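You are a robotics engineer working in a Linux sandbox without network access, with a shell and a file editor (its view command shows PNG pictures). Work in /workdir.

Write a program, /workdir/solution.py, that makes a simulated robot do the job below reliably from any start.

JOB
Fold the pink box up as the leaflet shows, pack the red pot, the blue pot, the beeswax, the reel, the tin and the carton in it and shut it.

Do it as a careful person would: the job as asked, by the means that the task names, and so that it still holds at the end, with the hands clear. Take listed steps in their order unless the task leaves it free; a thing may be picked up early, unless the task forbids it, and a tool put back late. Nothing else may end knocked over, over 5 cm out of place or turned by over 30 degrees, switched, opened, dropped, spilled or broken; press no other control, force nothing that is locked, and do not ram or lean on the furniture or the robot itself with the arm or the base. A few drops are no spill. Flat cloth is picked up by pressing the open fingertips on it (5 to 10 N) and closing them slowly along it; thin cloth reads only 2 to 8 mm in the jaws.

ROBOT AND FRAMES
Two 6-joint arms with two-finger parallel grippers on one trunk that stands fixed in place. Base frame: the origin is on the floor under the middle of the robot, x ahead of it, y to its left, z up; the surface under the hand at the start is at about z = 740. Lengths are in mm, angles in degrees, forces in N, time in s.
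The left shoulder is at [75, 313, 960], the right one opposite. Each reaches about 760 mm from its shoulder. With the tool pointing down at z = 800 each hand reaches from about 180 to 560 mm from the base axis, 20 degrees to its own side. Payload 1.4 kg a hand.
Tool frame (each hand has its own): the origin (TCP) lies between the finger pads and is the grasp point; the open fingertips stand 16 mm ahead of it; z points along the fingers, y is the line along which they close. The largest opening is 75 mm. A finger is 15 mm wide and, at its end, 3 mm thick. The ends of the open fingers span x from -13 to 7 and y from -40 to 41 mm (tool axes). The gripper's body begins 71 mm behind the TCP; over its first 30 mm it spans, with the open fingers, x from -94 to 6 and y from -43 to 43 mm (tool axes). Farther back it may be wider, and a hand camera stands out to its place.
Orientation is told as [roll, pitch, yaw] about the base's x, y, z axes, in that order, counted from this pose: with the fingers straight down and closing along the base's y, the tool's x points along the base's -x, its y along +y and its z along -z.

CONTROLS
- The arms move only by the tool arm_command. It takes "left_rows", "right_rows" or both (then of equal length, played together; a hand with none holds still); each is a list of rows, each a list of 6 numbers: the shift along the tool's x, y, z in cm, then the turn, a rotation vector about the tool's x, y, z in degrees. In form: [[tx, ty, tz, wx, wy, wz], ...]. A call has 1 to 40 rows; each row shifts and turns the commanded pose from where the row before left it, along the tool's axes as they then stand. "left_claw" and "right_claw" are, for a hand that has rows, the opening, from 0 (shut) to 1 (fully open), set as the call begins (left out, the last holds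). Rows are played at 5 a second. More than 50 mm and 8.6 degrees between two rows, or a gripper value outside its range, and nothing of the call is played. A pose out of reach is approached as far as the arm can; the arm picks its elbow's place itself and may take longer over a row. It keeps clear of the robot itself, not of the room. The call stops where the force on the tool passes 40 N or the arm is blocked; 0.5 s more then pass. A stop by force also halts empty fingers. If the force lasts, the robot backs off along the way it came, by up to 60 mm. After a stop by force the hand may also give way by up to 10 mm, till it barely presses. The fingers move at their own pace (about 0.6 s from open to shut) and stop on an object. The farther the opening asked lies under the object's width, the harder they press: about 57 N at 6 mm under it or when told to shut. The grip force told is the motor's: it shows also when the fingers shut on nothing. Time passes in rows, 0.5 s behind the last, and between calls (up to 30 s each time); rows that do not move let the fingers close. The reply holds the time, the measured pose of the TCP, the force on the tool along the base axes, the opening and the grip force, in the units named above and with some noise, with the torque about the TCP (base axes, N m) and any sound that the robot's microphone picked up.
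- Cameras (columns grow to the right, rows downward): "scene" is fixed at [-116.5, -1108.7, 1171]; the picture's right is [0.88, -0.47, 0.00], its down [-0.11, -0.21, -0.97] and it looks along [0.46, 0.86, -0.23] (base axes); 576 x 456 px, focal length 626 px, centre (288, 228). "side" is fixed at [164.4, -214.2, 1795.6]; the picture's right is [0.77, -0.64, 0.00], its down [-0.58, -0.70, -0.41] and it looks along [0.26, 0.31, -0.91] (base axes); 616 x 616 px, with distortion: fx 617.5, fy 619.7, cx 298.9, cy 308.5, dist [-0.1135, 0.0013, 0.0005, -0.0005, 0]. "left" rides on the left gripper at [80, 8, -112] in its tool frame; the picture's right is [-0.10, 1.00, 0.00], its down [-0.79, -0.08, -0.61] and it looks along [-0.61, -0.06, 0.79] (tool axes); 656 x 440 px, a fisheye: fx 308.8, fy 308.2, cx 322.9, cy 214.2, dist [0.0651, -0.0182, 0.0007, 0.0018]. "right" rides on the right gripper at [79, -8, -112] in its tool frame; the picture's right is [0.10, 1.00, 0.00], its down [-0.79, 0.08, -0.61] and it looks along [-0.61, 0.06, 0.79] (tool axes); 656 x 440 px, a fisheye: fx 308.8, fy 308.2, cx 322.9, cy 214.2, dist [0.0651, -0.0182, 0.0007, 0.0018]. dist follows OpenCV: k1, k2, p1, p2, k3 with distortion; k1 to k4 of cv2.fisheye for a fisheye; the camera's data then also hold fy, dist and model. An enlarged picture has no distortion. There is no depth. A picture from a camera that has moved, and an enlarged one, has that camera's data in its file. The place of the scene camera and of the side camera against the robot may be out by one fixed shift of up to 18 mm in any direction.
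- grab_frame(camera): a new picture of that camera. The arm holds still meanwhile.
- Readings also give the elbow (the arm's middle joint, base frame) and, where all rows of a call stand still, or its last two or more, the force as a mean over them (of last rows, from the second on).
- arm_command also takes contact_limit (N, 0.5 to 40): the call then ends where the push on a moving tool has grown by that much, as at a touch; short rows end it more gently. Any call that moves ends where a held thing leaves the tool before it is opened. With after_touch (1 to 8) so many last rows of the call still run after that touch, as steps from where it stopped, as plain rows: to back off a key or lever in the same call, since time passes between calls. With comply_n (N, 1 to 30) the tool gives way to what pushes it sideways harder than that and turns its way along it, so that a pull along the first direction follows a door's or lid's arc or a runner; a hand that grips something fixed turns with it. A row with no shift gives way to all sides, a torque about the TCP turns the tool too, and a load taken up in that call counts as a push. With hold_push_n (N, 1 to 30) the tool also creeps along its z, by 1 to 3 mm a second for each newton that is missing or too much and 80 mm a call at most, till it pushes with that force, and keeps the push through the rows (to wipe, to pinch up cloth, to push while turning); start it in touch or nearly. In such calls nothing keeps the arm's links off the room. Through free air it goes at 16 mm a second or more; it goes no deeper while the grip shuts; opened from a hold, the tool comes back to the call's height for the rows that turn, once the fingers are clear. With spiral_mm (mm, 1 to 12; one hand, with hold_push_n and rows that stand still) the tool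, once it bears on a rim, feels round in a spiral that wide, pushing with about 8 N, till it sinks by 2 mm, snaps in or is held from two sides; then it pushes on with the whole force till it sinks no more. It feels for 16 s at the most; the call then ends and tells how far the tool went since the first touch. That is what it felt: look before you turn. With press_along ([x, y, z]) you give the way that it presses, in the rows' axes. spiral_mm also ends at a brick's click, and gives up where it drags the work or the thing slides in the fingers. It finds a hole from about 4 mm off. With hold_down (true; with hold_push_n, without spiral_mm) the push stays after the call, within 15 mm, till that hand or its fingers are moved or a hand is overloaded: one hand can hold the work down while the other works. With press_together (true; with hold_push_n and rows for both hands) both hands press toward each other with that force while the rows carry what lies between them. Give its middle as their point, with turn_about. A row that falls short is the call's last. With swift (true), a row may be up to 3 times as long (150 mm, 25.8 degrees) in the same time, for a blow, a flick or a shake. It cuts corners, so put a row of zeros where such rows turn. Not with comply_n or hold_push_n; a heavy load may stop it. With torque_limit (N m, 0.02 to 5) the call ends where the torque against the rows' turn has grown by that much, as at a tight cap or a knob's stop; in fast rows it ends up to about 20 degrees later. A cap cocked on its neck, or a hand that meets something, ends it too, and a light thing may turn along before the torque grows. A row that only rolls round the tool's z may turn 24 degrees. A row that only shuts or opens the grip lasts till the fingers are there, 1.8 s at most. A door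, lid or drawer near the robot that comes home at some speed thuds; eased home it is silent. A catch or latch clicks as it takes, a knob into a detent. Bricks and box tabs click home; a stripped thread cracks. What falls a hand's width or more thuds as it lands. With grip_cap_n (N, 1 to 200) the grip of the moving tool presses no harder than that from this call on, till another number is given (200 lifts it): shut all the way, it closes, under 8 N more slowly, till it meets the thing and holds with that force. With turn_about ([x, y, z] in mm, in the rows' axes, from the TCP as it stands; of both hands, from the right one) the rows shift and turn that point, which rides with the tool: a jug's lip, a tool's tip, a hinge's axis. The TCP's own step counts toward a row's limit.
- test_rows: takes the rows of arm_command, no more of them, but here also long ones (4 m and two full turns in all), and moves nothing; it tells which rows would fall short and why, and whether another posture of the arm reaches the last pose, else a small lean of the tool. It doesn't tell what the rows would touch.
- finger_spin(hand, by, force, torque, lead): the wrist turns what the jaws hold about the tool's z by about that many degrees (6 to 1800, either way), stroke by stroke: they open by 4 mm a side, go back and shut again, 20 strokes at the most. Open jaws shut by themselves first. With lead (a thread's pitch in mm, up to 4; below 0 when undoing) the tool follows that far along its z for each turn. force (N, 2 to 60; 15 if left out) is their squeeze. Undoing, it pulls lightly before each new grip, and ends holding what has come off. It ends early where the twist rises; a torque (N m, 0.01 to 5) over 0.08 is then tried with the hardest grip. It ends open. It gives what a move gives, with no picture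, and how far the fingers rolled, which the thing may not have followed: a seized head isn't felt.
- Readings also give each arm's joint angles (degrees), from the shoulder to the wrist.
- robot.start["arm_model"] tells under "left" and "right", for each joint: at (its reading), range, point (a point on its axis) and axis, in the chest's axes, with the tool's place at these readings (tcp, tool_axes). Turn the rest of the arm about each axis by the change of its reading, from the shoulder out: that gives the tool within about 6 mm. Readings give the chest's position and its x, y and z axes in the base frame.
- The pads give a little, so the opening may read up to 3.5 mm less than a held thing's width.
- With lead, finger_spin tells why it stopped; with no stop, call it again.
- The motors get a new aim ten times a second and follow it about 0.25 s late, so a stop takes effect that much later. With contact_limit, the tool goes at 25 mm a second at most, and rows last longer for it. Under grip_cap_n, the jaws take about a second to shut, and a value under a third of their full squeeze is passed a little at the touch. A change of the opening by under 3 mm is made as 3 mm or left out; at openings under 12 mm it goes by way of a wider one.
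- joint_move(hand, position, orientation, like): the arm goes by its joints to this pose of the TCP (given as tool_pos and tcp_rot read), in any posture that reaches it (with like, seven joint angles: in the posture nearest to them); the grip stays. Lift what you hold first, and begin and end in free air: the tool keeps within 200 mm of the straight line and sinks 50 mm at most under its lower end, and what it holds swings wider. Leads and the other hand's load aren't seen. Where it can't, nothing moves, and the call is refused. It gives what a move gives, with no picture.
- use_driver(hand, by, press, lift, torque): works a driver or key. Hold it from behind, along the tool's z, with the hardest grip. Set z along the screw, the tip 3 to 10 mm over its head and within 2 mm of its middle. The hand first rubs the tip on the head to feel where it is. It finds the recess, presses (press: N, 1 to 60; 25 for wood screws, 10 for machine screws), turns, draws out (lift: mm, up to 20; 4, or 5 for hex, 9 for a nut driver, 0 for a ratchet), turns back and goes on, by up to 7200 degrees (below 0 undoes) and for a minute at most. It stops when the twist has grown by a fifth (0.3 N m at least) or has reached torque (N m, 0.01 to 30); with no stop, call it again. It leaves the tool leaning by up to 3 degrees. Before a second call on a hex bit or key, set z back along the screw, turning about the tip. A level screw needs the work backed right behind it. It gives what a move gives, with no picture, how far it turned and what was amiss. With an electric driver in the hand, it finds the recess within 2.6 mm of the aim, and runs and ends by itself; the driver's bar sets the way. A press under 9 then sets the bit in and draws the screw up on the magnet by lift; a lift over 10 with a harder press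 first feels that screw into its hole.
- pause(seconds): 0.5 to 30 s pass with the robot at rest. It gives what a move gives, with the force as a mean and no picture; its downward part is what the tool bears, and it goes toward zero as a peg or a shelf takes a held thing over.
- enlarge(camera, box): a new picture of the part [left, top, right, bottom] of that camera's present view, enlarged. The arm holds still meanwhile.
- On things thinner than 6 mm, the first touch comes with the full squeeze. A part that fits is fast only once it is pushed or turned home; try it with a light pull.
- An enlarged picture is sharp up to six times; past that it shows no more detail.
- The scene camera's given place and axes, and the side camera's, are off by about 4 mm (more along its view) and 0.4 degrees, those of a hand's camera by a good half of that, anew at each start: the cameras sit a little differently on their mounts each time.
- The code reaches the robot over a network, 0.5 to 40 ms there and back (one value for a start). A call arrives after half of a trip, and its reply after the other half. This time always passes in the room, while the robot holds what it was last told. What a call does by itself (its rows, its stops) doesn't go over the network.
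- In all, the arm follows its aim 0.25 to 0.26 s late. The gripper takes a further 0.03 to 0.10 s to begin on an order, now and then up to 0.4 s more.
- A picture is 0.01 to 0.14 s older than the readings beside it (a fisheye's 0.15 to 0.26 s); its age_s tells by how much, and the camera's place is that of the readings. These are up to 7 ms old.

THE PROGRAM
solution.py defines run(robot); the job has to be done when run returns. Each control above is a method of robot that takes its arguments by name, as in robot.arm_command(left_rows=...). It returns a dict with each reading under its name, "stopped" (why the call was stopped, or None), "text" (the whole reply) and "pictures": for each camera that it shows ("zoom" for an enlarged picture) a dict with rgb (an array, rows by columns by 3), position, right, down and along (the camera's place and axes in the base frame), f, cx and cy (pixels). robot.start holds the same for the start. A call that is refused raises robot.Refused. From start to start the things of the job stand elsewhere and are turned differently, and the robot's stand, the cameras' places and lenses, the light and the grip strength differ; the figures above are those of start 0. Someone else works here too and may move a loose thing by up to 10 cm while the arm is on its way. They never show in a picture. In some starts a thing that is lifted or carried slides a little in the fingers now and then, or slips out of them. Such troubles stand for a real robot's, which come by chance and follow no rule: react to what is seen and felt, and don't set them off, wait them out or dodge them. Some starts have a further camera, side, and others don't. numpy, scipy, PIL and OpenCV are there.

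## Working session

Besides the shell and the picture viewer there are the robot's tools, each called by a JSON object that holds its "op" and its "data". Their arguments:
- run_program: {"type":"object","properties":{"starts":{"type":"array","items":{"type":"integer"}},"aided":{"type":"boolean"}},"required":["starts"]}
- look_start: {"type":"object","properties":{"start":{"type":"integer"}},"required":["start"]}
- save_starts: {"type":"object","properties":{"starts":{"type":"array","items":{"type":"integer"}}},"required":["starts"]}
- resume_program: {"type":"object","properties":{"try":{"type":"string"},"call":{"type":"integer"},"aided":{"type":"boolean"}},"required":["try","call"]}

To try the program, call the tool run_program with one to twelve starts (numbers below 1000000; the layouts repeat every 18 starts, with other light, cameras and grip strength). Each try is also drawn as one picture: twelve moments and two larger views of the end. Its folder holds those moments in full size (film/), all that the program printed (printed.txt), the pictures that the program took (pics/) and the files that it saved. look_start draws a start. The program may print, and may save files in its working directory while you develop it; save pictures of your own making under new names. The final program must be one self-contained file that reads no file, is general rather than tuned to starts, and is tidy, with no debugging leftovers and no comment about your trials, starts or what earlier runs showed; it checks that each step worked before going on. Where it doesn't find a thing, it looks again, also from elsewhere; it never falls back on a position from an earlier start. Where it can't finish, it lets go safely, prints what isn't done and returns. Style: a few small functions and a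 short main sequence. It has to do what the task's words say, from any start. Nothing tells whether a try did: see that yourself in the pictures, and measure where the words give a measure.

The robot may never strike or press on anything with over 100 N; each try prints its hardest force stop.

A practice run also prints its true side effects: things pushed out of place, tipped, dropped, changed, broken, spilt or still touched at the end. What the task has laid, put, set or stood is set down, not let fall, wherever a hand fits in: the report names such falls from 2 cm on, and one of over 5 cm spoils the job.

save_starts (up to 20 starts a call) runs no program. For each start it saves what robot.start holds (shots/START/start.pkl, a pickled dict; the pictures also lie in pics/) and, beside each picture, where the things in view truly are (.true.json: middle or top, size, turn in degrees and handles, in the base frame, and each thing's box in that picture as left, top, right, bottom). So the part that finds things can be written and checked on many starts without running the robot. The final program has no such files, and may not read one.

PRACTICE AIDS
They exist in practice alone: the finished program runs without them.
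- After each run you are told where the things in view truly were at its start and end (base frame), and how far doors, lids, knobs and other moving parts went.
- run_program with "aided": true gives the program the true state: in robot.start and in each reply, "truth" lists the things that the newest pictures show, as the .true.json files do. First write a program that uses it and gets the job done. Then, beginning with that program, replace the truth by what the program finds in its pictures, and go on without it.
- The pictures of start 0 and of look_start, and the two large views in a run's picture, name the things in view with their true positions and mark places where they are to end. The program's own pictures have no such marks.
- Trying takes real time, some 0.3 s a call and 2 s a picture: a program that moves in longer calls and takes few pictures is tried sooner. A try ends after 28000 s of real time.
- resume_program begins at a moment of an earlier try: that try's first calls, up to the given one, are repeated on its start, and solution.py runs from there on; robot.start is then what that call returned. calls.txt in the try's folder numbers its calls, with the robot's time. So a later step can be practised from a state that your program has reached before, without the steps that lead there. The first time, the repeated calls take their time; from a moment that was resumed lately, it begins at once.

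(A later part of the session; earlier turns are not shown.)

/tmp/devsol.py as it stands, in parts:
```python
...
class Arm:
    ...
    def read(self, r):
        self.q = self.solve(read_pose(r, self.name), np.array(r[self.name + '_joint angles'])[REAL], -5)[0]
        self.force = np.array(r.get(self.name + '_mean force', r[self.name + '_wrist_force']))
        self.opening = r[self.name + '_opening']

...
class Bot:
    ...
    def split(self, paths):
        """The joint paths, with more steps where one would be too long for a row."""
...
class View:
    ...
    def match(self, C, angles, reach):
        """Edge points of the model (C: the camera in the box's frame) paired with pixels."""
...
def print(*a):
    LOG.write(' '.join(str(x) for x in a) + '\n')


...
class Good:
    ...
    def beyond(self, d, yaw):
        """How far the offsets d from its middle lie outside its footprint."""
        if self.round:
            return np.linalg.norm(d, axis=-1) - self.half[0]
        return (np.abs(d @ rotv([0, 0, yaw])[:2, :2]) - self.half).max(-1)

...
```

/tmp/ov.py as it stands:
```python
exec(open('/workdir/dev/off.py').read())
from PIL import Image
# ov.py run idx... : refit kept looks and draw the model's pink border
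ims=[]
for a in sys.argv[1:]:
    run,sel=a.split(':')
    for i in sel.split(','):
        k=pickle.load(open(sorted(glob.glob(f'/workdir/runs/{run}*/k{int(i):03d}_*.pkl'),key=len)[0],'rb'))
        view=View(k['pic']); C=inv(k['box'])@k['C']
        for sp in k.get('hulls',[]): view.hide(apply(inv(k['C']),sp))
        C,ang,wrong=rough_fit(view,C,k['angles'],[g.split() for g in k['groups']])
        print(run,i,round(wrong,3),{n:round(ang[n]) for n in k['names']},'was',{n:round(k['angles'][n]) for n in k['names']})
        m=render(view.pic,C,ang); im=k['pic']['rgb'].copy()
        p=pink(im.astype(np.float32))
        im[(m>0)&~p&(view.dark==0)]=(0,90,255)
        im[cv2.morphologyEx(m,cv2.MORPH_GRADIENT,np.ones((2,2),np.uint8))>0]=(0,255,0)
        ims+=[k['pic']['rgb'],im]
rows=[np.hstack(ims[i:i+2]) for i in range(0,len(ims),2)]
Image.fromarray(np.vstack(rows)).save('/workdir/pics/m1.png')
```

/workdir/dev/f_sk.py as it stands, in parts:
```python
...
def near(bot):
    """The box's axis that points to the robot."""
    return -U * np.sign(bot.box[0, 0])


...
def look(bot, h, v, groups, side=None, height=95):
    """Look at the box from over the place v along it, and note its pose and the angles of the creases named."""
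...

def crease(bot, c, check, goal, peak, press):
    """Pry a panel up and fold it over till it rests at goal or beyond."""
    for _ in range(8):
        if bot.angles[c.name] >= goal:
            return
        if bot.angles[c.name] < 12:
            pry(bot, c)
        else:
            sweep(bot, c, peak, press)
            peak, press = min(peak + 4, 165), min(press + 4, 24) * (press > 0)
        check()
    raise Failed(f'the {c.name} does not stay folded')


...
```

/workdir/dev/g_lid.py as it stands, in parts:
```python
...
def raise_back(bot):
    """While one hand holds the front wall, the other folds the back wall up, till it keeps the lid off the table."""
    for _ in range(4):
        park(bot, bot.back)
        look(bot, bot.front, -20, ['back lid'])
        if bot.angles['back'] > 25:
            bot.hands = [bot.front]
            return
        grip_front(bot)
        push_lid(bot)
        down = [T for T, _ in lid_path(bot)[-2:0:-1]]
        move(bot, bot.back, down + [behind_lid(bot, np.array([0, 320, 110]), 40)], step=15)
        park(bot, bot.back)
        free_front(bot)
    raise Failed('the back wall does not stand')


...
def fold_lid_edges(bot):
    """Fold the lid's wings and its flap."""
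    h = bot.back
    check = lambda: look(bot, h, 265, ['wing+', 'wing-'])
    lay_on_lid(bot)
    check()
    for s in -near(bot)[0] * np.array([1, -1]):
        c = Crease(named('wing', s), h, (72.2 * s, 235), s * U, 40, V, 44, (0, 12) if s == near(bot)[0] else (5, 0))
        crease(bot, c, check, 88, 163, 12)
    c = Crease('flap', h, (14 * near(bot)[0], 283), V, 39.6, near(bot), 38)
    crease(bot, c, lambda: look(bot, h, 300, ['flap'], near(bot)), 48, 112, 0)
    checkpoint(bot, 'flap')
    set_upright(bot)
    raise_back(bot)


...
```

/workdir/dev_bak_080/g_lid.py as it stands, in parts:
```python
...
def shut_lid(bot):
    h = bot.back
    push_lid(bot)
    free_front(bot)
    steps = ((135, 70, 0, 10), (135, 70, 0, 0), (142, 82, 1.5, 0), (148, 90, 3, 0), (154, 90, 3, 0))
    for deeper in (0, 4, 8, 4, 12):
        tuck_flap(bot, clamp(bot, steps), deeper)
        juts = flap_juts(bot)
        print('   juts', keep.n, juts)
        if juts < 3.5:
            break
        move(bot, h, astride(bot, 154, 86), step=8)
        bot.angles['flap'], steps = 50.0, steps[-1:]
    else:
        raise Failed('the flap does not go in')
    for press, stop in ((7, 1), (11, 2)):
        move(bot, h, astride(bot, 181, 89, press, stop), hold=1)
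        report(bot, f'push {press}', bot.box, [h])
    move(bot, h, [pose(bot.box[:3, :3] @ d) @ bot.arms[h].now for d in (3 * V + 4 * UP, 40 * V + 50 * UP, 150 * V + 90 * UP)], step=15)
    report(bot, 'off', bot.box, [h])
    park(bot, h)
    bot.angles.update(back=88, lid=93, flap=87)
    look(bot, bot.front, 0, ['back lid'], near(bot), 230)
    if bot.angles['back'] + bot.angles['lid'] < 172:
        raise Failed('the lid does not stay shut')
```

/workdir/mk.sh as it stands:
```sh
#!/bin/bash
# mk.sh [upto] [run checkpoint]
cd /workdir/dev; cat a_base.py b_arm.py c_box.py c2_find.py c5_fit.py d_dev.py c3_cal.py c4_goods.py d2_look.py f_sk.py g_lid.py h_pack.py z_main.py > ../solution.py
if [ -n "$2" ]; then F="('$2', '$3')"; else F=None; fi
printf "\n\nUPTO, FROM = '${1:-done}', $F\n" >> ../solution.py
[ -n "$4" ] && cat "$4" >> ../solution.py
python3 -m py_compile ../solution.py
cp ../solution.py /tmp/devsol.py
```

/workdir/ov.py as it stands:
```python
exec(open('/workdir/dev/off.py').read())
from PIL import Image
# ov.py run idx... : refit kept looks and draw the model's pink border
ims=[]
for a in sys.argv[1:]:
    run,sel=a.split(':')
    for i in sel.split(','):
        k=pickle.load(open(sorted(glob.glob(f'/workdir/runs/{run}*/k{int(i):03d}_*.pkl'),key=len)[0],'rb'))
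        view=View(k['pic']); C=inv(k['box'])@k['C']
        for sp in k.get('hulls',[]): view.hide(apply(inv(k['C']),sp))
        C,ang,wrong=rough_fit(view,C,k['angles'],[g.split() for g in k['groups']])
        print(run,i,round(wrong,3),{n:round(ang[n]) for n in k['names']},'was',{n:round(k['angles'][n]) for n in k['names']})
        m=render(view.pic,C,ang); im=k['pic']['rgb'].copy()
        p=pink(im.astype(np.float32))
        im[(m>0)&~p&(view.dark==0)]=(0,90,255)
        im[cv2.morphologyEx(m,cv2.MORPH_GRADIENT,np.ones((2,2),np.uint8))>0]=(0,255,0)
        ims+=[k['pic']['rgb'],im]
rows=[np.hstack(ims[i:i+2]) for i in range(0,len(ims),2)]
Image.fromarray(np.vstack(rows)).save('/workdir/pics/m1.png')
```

View /workdir/pics/m1.png

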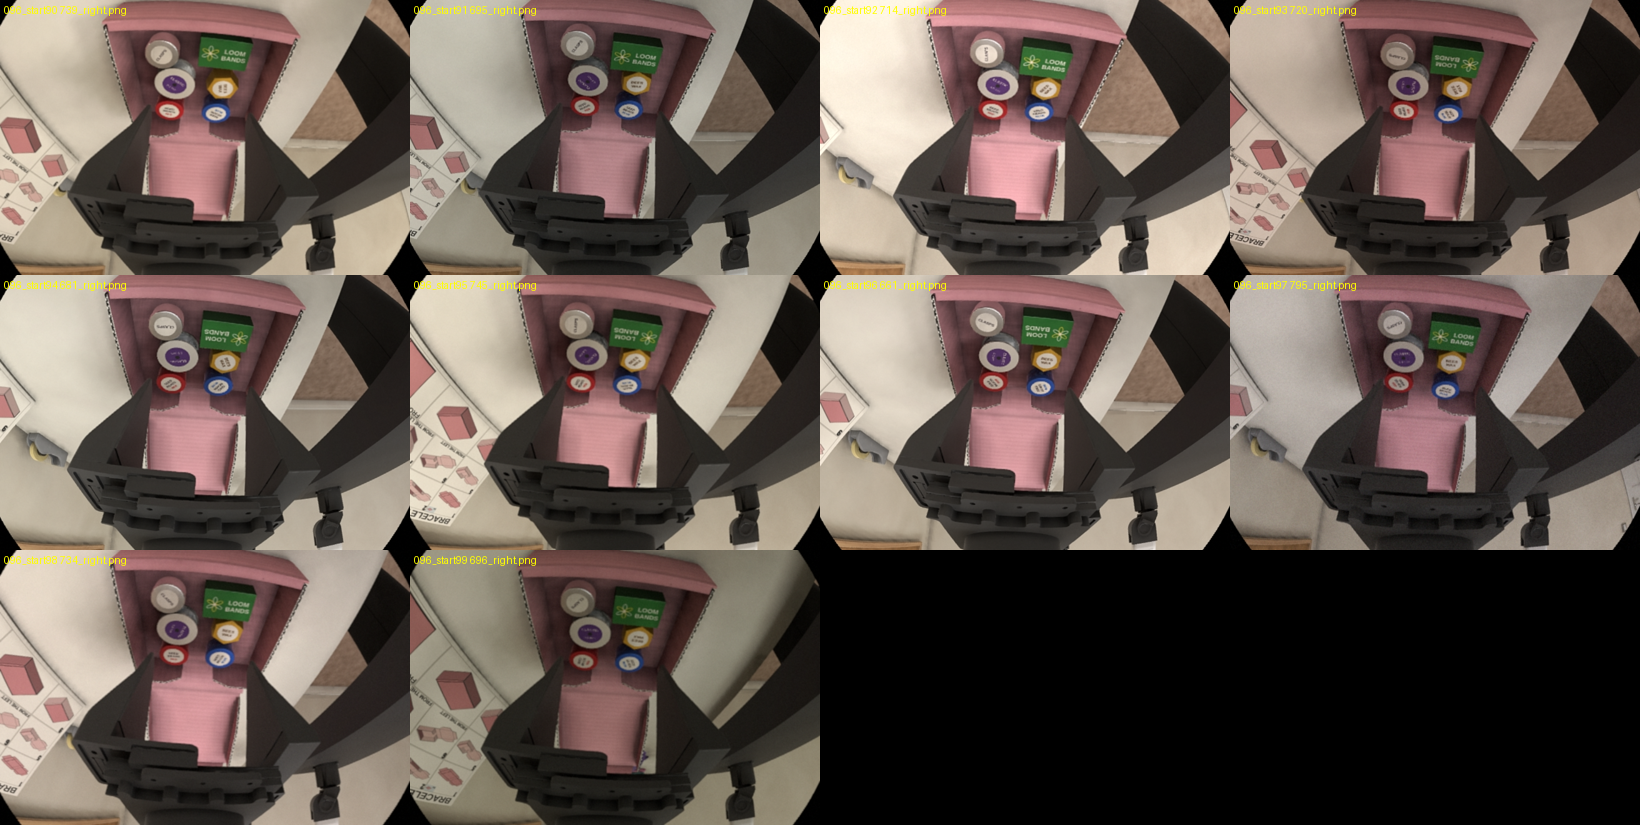

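```bash
cd /workdir && awk '/CHECKPOINT gathered/{f=1} /landed/{if(f)exit} f' runs/096_start97/log.txt | cut -c1-200; echo; awk '/CHECKPOINT open/{f=1} /CHECKPOINT edges/{f=0} f' runs/096_start95/log.txt | cut -c1-170 | awk -F'|' '{split($2,a,"]"); if (a[1]!=p) print; p=a[1]}' | grep -v look; grep -A14 "red pot 0.93 \[424" runs/096_start97/log.txt | cut -c1-200
```

```text
CHECKPOINT gathered 472 t=936
   look 79 t=939 wrong=0.021 (387,-40,1) (399,-40,741,2,0) back=0.6/0 lid=-1.0/-0
gripped r (-1,-79,24) d(-1,-1,-3) e(-2,1,-1) F(1,-0,-8) o9 | [399, -38, 742, 2] inner=90.7
tipped l (-107,445,175) d(-1,2,1) e(2,1,-4) F(-3,-1,-1) o48 r (-2,-92,25) d(-2,-2,-2) e(-5,-2,1) F(-1,-1,2) o9 | [398, -48, 774, 2] 
under l (1,254,45) d(1,3,3) e(-4,-5,2) F(-1,-2,-1) o0 r (-2,-92,25) d(-2,-2,-2) e(-5,-2,1) F(-3,-1,1) o9 | [398, -48, 773, 2] 
set down l (-0,253,45) d(0,2,3) e(-4,-4,2) F(-1,-1,-0) o0 r (0,-77,24) d(0,2,-3) e(4,0,-1) F(4,2,-6) o9 | [401, -38, 743, 1] flap=2.0 lid=11.2
upright l (-1,61,115) d(-1,4,-2) e(2,1,1) F(2,-4,-0) o0 r (0,-78,24) d(1,1,-3) e(2,-1,-1) F(1,2,-6) o9 | [401, -38, 743, 1] lid=16.5
   look 80 t=983 wrong=0.015 (389,-39,2) (401,-38,741,1,0) back=19.8/0 lid=24.9/16
gripped r (-1,-80,23) d(-1,-1,-4) e(-2,-0,-1) F(1,-0,-8) o9 | [401, -37, 741, 2] 
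upright l (-1,59,116) d(-1,3,-1) e(-1,0,-0) F(4,-4,-0) o0 r (-1,-82,23) d(-1,-3,-4) e(-6,-0,-5) F(-0,-1,-9) o9 | [402, -40, 742, 1] 
   look 81 t=1021 wrong=0.015 (390,-41,1) (402,-40,741,1,0) back=85.0/0 lid=-10.0/16
CHECKPOINT open 505 t=1021
hold r (5,139,1) d(5,-2,-2) e(-12,-16,-1) F(1,0,-17) o0 | [401, -33, 772, 1] back=22.3 lid=-0.1
   look 82 t=1038 wrong=0.017 (389,-41,0) (401,-33,772,1,22) wing+=-1.1/0 wing-=-0.1/0

hold r (4,139,2) d(4,-3,-1) e(-9,-13,-3) F(1,1,-16) o0 | [385, -34, 771, -4] back=21.2 lid=-0.1
landed l (92,234,1) d(-1,-1,1) e(-2,3,0) F(-1,2,-12) o57 | [385, -34, 771, -4] 
pry l (91,232,-1) d(3,-3,-3) e(-6,-10,-1) F(-3,1,-20) o41 | [385, -34, 770, -4] 
landed l (91,235,2) d(-1,-0,1) e(-1,3,1) F(-1,1,-11) o58 | [385, -34, 770, -4] 
rolled 44 l (79,234,12) d(3,-1,-3) e(-4,-6,-1) F(-6,1,-8) o35 | [385, -34, 769, -4] wing+=52.0
at l (72,235,4) d(-1,0,-1) e(3,3,3) F(-5,0,1) o75 | [385, -35, 769, -4] wing+=20.0
  track (-5,0,2) l (31,235,33) d(-2,-0,0) e(2,4,5) F(-8,0,1) o75 | [385, -35, 768, -4] wing+=91.7
  track (-5,0,1) l (24,235,29) d(0,0,-2) e(1,1,4) F(-7,-0,0) o75 | [385, -35, 768, -3] wing+=103.1
  track (-5,-0,0) l (17,236,26) d(-0,1,-1) e(3,-0,1) F(-7,-0,0) o75 | [386, -35, 768, -3] wing+=118.7
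landed l (-97,235,1) d(-3,-0,1) e(5,4,2) F(-0,0,-11) o57 | [386, -35, 768, -3] wing+=95.2
pry l (-94,236,-0) d(-7,1,-2) e(11,15,1) F(1,1,-23) o40 | [386, -35, 767, -3] 
   stop: stopped in row 5 (left hand): the held thing left the tool; the comman []
at l (-72,235,8) d(2,-0,1) e(1,1,-2) F(3,-1,-2) o75 | [388, -34, 768, -2] wing-=15.7
  track (3,-0,-0) l (-64,235,22) d(-5,-1,-3) e(-0,10,-2) F(7,1,0) o75 | [387, -34, 768, -2] wing-=39.5
  track (4,0,1) l (-53,238,28) d(-6,3,-2) e(8,14,-1) F(6,-1,0) o75 | [383, -33, 769, -5] lid=4.5 wing-=43.5
  track (5,-0,0) l (-37,242,31) d(-4,7,-1) e(13,9,-3) F(9,-3,0) o75 | [378, -34, 771, -10] wing-=48.5
  track (5,-1,-1) l (-31,242,29) d(-6,7,-2) e(17,11,-7) F(8,-4,-1) o75 | [377, -34, 772, -10] lid=1.2 wing-=56.6
  track (5,-2,-1) l (-27,242,28) d(-10,7,1) e(16,19,-6) F(8,-2,-4) o75 | [377, -34, 773, -10] wing-=62.3
at l (-69,235,15) d(2,0,0) e(2,-2,-1) F(3,0,-1) o75 | [377, -34, 772, -10] wing-=30.7
  track (4,0,-1) l (-28,235,32) d(-3,0,1) e(1,8,1) F(7,-0,-2) o75 | [377, -34, 773, -10] wing-=100.1
landed l (-16,304,1) d(-1,-1,1) e(-0,2,-0) F(-2,1,-9) o57 | [377, -34, 773, -10] wing-=96.5
at l (-15,282,5) d(-1,-2,-1) e(-1,3,2) F(-2,-1,-1) o75 | [377, -34, 773, -10] flap=14.1
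  track (0,-2,0) l (-15,278,16) d(-1,-1,-1) e(-4,2,-0) F(0,-3,1) o75 | [377, -34, 772, -10] flap=27.9
  track (-0,-4,1) l (-15,259,30) d(-0,1,1) e(5,1,-0) F(0,-3,0) o75 | [377, -34, 774, -10] flap=68.0
flap held l (-2,291,14) d(-2,-1,-2) e(-6,4,2) F(-1,-2,-2) o2 | [377, -34, 774, -10] flap=55.9
let go l (-2,291,14) d(-2,-1,-2) e(-6,3,1) F(-0,-1,-1) o2 | [378, -35, 774, -10] 
lifted l (-1,239,144) d(-1,1,1) e(0,-1,3) F(3,0,1) o2 | [378, -38, 742, -10] back=35.9 lid=4.4
freed l (-1,233,196) d(-1,1,-2) e(1,1,4) F(0,-1,1) o26 | [378, -38, 741, -10] back=32.1
   red pot 0.93 [424.09  12.34] 0 was [421.09  15.34] (array([422. ,  12.5, 754. ]), 117.0, 0)
   blue pot 0.83 [ 335.55 -291.58] 0 was [ 335.05 -290.58] (array([ 333. , -291.3,  751. ]), 124.0, 0)
   stop: stopped in row 7 (right hand): the force on the tool passed its limit  []
took blue pot right -223 25 r (-64,-252,4) d(0,0,0) e(0,0,0) F(1,-0,-2) o58 | [402, -35, 741, 2] 
down False r (-64,-252,4) d(0,0,0) e(0,0,0) F(1,-0,-2) o58 | [402, -35, 741, 2] 
   blue pot 0.83 [ 336.05 -289.58] 0 was [ 335.55 -291.58] (array([ 333. , -291.3,  751. ]), 124.0, 0)
   look 96 t=1292 wrong=0.024 (389,-36,1) (402,-35,741,2,0) back=35.7/33 lid=1.7/2
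   blue pot 0.84 [ 335.05 -295.08] 0 was [ 336.05 -289.58] (array([ 333. , -291.3,  751. ]), 124.0, 0)
took blue pot right -133 25 r (-61,-257,3) d(-3,-1,-1) e(-3,5,-3) F(2,0,-3) o36 | [402, -35, 741, 2] 
down True r (-30,53,7) d(0,-1,-0) e(-2,1,0) F(2,2,-1) o36 | [402, -35, 741, 2] 
   look 98 t=1320 wrong=0.027 (390,-38,1) (402,-35,741,2,0) back=32.5/33 lid=5.6/2
   blue pot 0.86 [361.14  17.08] 0 was [358.14  14.08] (array([359.1,  19.4, 754. ]), 169.0, 0)
   beeswax 0.84 [ 594.5 -203.5] 0 was [ 592.5 -202.5] (array([ 593.2, -203.7,  749. ]), 101.0, 0)
took beeswax right -170 25 r (208,-168,6) d(4,1,1) e(-1,-7,0) F(-0,0,-0) o33 | [402, -35, 741, 2] 
down True r (-31,11,8) d(1,-2,-0) e(-3,-2,-2) F(2,2,-0) o33 | [402, -35, 741, 2] 
```

```bash
cd /workdir && cat > x5.py <<'E'
import re,glob,sys
rows=[]
for R in sorted(sum((glob.glob(f'runs/{r}_start*') for r in sys.argv[1:]),[])):
    L=open(R+'/log.txt').read().split('\n'); prev=None; ops=[]
    for l in L:
        m=re.match(r'\s+look \d+ .*\) \((-?\d+),(-?\d+),\d+,(-?\d+),\d+\) wing\+=\S+/(-?\d+) wing-=\S+/(-?\d+)',l)
        if m:
            cur=list(map(int,m.groups()))
            if prev and ops:
                k=3 if prev[3]<88 else 4
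                rows.append((ops[0],'+-'[k-3],prev[k],cur[k],cur[2]-prev[2],R[5:8]))
            prev,ops=cur,[]
        elif l.startswith('landed'): ops.append('pry')
        elif l.startswith('at '): ops.append('sweep')
        elif l.startswith('CHECKPOINT'): prev=None
from itertools import groupby
for k,g in groupby(sorted(rows,key=lambda r:(r[5]>'092',*r[:3])),lambda r:(r[5]>'092',*r[:2])):
    print(k,' '.join(f'{r[2]}>{r[3]}({r[4]})' for r in g))
E
python3 x5.py 091 096; python3 ov.py 096_start97:80,81 096_start95:$(grep -m1 -A0 "back=38.2" runs/096_start95/log.txt | awk '{print $2}')
```

```text
(False, 'pry', '+') 0>6(0) 0>8(0) 0>11(0) 0>8(0) 0>8(0) 0>5(0) 0>7(0) 0>6(0) 0>7(-1) 0>6(0) 0>5(0) 0>8(0) 5>20(1) 5>20(0) 6>23(0) 6>21(0) 6>18(0) 7>23(0) 7>22(0) 8>23(0) 8>24(0) 8>24(-1) 8>24(0)
(False, 'pry', '-') 0>10(1) 0>14(1) 0>16(1) 0>16(0) 0>6(0) 0>16(0) 0>15(1) 0>15(0) 0>7(0) 0>15(1) 0>15(1) 1>16(1) 6>26(0) 7>27(0)
(False, 'sweep', '+') 11>95(2) 18>96(2) 20>95(2) 20>96(2) 21>96(2) 22>55(5) 23>95(2) 23>59(4) 23>95(1) 24>53(5) 24>55(6) 24>95(1) 53>97(1) 55>97(0) 55>98(1) 59>97(0)
(False, 'sweep', '-') 10>93(-6) 14>30(-7) 15>51(-7) 15>51(-6) 15>51(-5) 15>92(-4) 16>93(-4) 16>32(-7) 16>92(-5) 16>93(-4) 26>93(-1) 27>94(-1) 30>96(-1) 32>96(0) 51>97(0) 51>97(0) 51>96(0)
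(True, 'pry', '+') 0>7(0) 0>11(0) 0>12(0) 0>11(0) 0>7(0) 0>6(0) 0>5(0) 0>5(0) 0>6(1) 0>7(0) 5>23(0) 5>21(0) 6>20(0) 6>17(0) 7>17(0) 7>21(-1) 7>20(0) 11>27(0) 11>26(0) 12>20(0)
(True, 'pry', '-') 0>6(0) 0>14(1) 0>19(0) 0>16(1) 0>15(1) 0>15(1) 0>15(0) 0>6(0) 0>15(1) 0>15(1) 6>7(0) 6>26(0) 7>26(0)
(True, 'sweep', '+') 17>96(0) 17>95(0) 20>95(2) 20>95(1) 20>95(1) 21>96(2) 21>96(2) 23>95(1) 26>95(1) 27>95(3)
(True, 'sweep', '-') 14>37(-9) 15>34(-8) 15>30(-8) 15>51(-7) 15>51(-9) 15>50(-7) 16>51(-8) 19>94(-3) 26>94(-1) 26>94(-1) 30>96(0) 34>96(0) 37>97(0) 50>96(-1) 51>97(0) 51>97(0) 51>97(0)
096_start97 80 0.015 {'back': 18, 'lid': 26} was {'back': 1, 'lid': -1}
096_start97 81 0.015 {'back': 85, 'lid': -10} was {'back': 20, 'lid': 25}
096_start95 65 0.021 {'back': 31, 'lid': 11} was {'back': 2, 'lid': -3}
```

View /workdir/pics/m1.png

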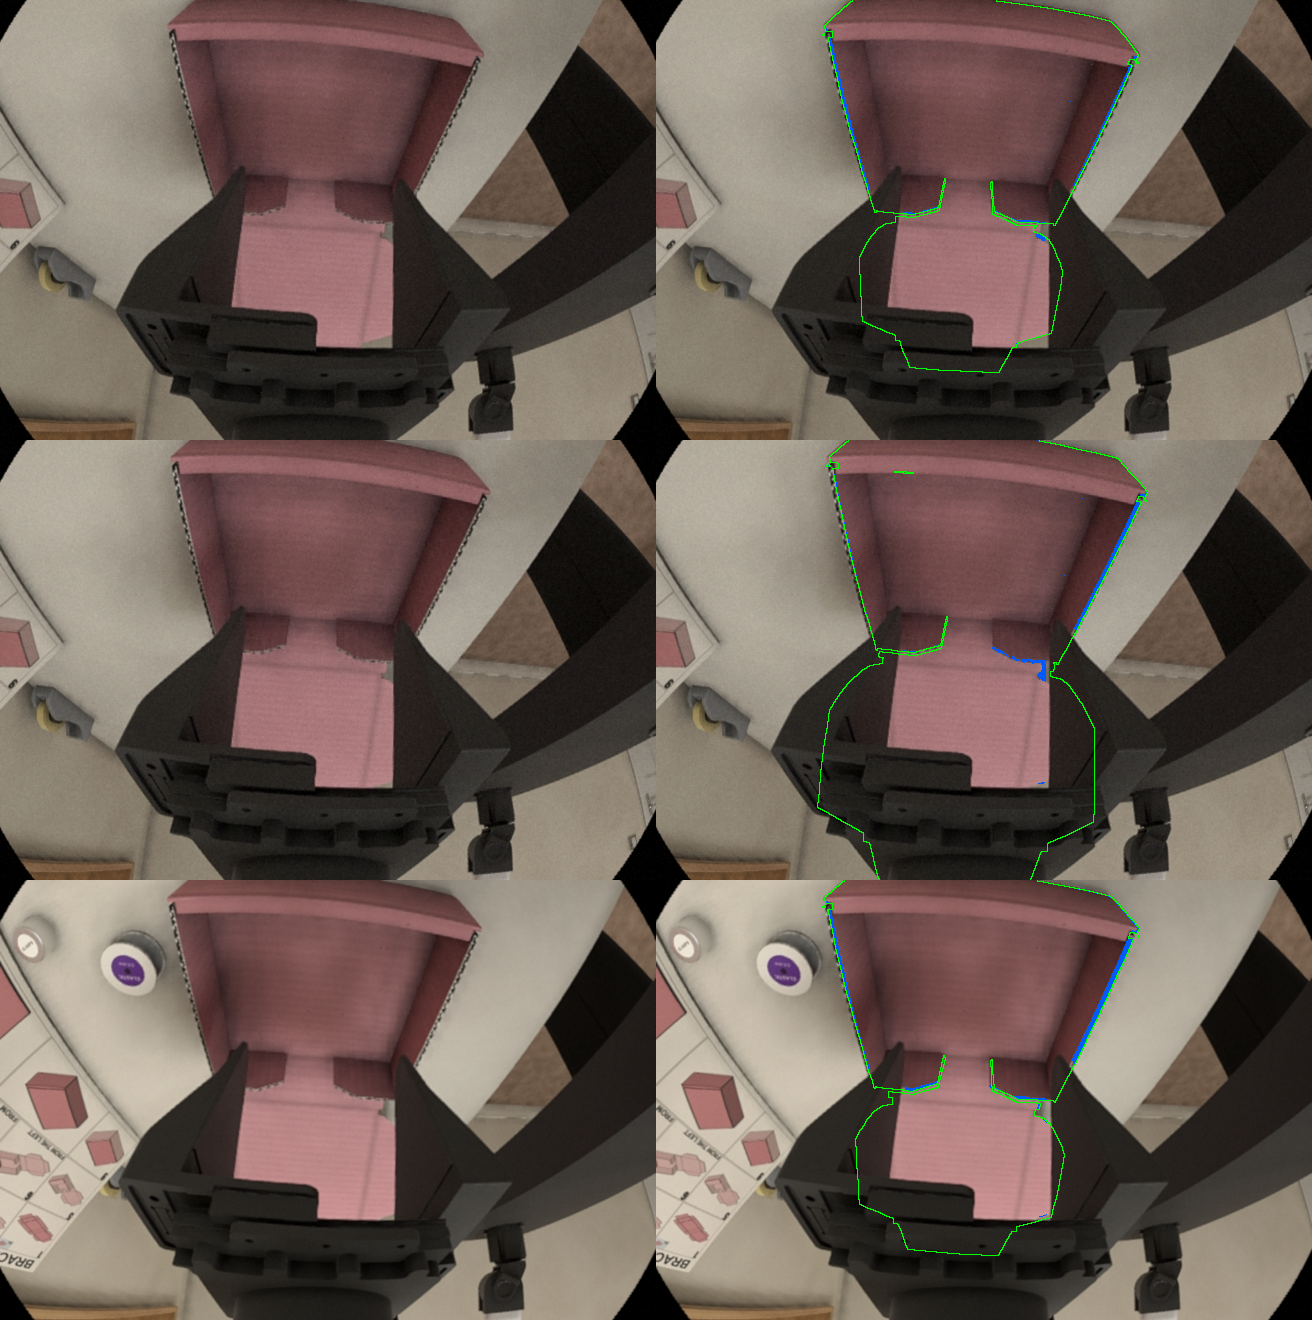

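```bash
cd /workdir && python3 - <<'E'
def sub(f,a,b):
    s=open(f).read(); assert s.count(a)==1,(f,a,s.count(a)); open(f,'w').write(s.replace(a,b))
sub('dev/g_lid.py',"""        look(bot, bot.front, -20, ['back lid'])
        if bot.angles['back'] > 25:""","""        look(bot, bot.front, 0, ['back lid'], near(bot), 230)
        look(bot, bot.front, -20, [])
        if bot.angles['back'] > 25:""")
sub('dev/f_sk.py','''def crease(bot, c, check, goal, peak, press):
    """Pry a panel up and fold it over till it rests at goal or beyond."""''','''def crease(bot, c, check, goal, peak, press, ajar=12):
    """Pry a panel up till it is ajar, and fold it over till it rests at goal or beyond."""''')
sub('dev/f_sk.py',"if bot.angles[c.name] < 12:","if bot.angles[c.name] < ajar:")
sub('dev/g_lid.py',"crease(bot, c, check, 88, 163, 12)","crease(bot, c, check, 88, 163, 12, 18)")
E
./mk.sh done 096_start97 gathered; grep CHECKPOINT runs/096_start97/log.txt | tr '\n' ' '; ./mk.sh edges; sed -n '/^def gather/,$p' dev/h_pack.py
```

```text
CHECKPOINT found 47 t=56 CHECKPOINT cleared 70 t=109 CHECKPOINT laid 103 t=157 CHECKPOINT sides 202 t=343 CHECKPOINT fears 249 t=459 CHECKPOINT bears 295 t=569 CHECKPOINT raised 324 t=629 CHECKPOINT tray 353 t=696 CHECKPOINT gathered 472 t=936 CHECKPOINT open 505 t=1021 CHECKPOINT flap 618 t=1214 CHECKPOINT edges 630 t=1241 CHECKPOINT packed 734 t=1428 CHECKPOINT done 795 t=1518 def gather(bot):
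    """Lay the things where the hand at the box's front gets at them once the lid stands."""
    u, v = in_box(bot, bot.spots)
    bot.room[(u * near(bot)[0] < 70) & (np.abs(u) < 125) & (np.abs(v + 15) < 165)] = 99
    for _ in range(20):
        far = [g for g in bot.goods if not into_box(bot, g)]
        if not far:
            return
        plans = ((g, onto_table(bot, g, v > 30, True)) for g in far)
        shift(bot, *next((p for p in plans if p[1]), (far[0], None)))
        park(bot, bot.back)
        look(bot, bot.front, -20, [])
    raise Failed('the things are not within reach of the box')


def pack(bot, good):
    """Put the thing in the box, and look whether it stands there in its place."""
    for attempt in range(8):
        plan = into_box(bot, good)
        if plan:
            shift(bot, good, plan, CARD)
        elif not boxed(bot, good):
            shift(bot, good, onto_table(bot, good, in_box(bot, bot.spots)[1] > 20, True))
        view = look(bot, bot.front, -20, ['back lid'])
        if boxed(bot, good) and not spot_good(bot, good, [view], good.spot, 60, 1.5, CARD):
            sight_good(bot, good, Clasp(good, bot.front, bearing(-bot.box[:, 1]), LEANS[0]))
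        neat = np.linalg.norm(good.spot - berth(bot, good)) < 8 and (good.round or abs(sin(good.yaw - bearing(bot.box[:, 0]))) < 0.25)
        if boxed(bot, good) and (neat or attempt > 2 or not into_box(bot, good)):
            return
    raise Failed(f'the {good.name} is not in the box')
```

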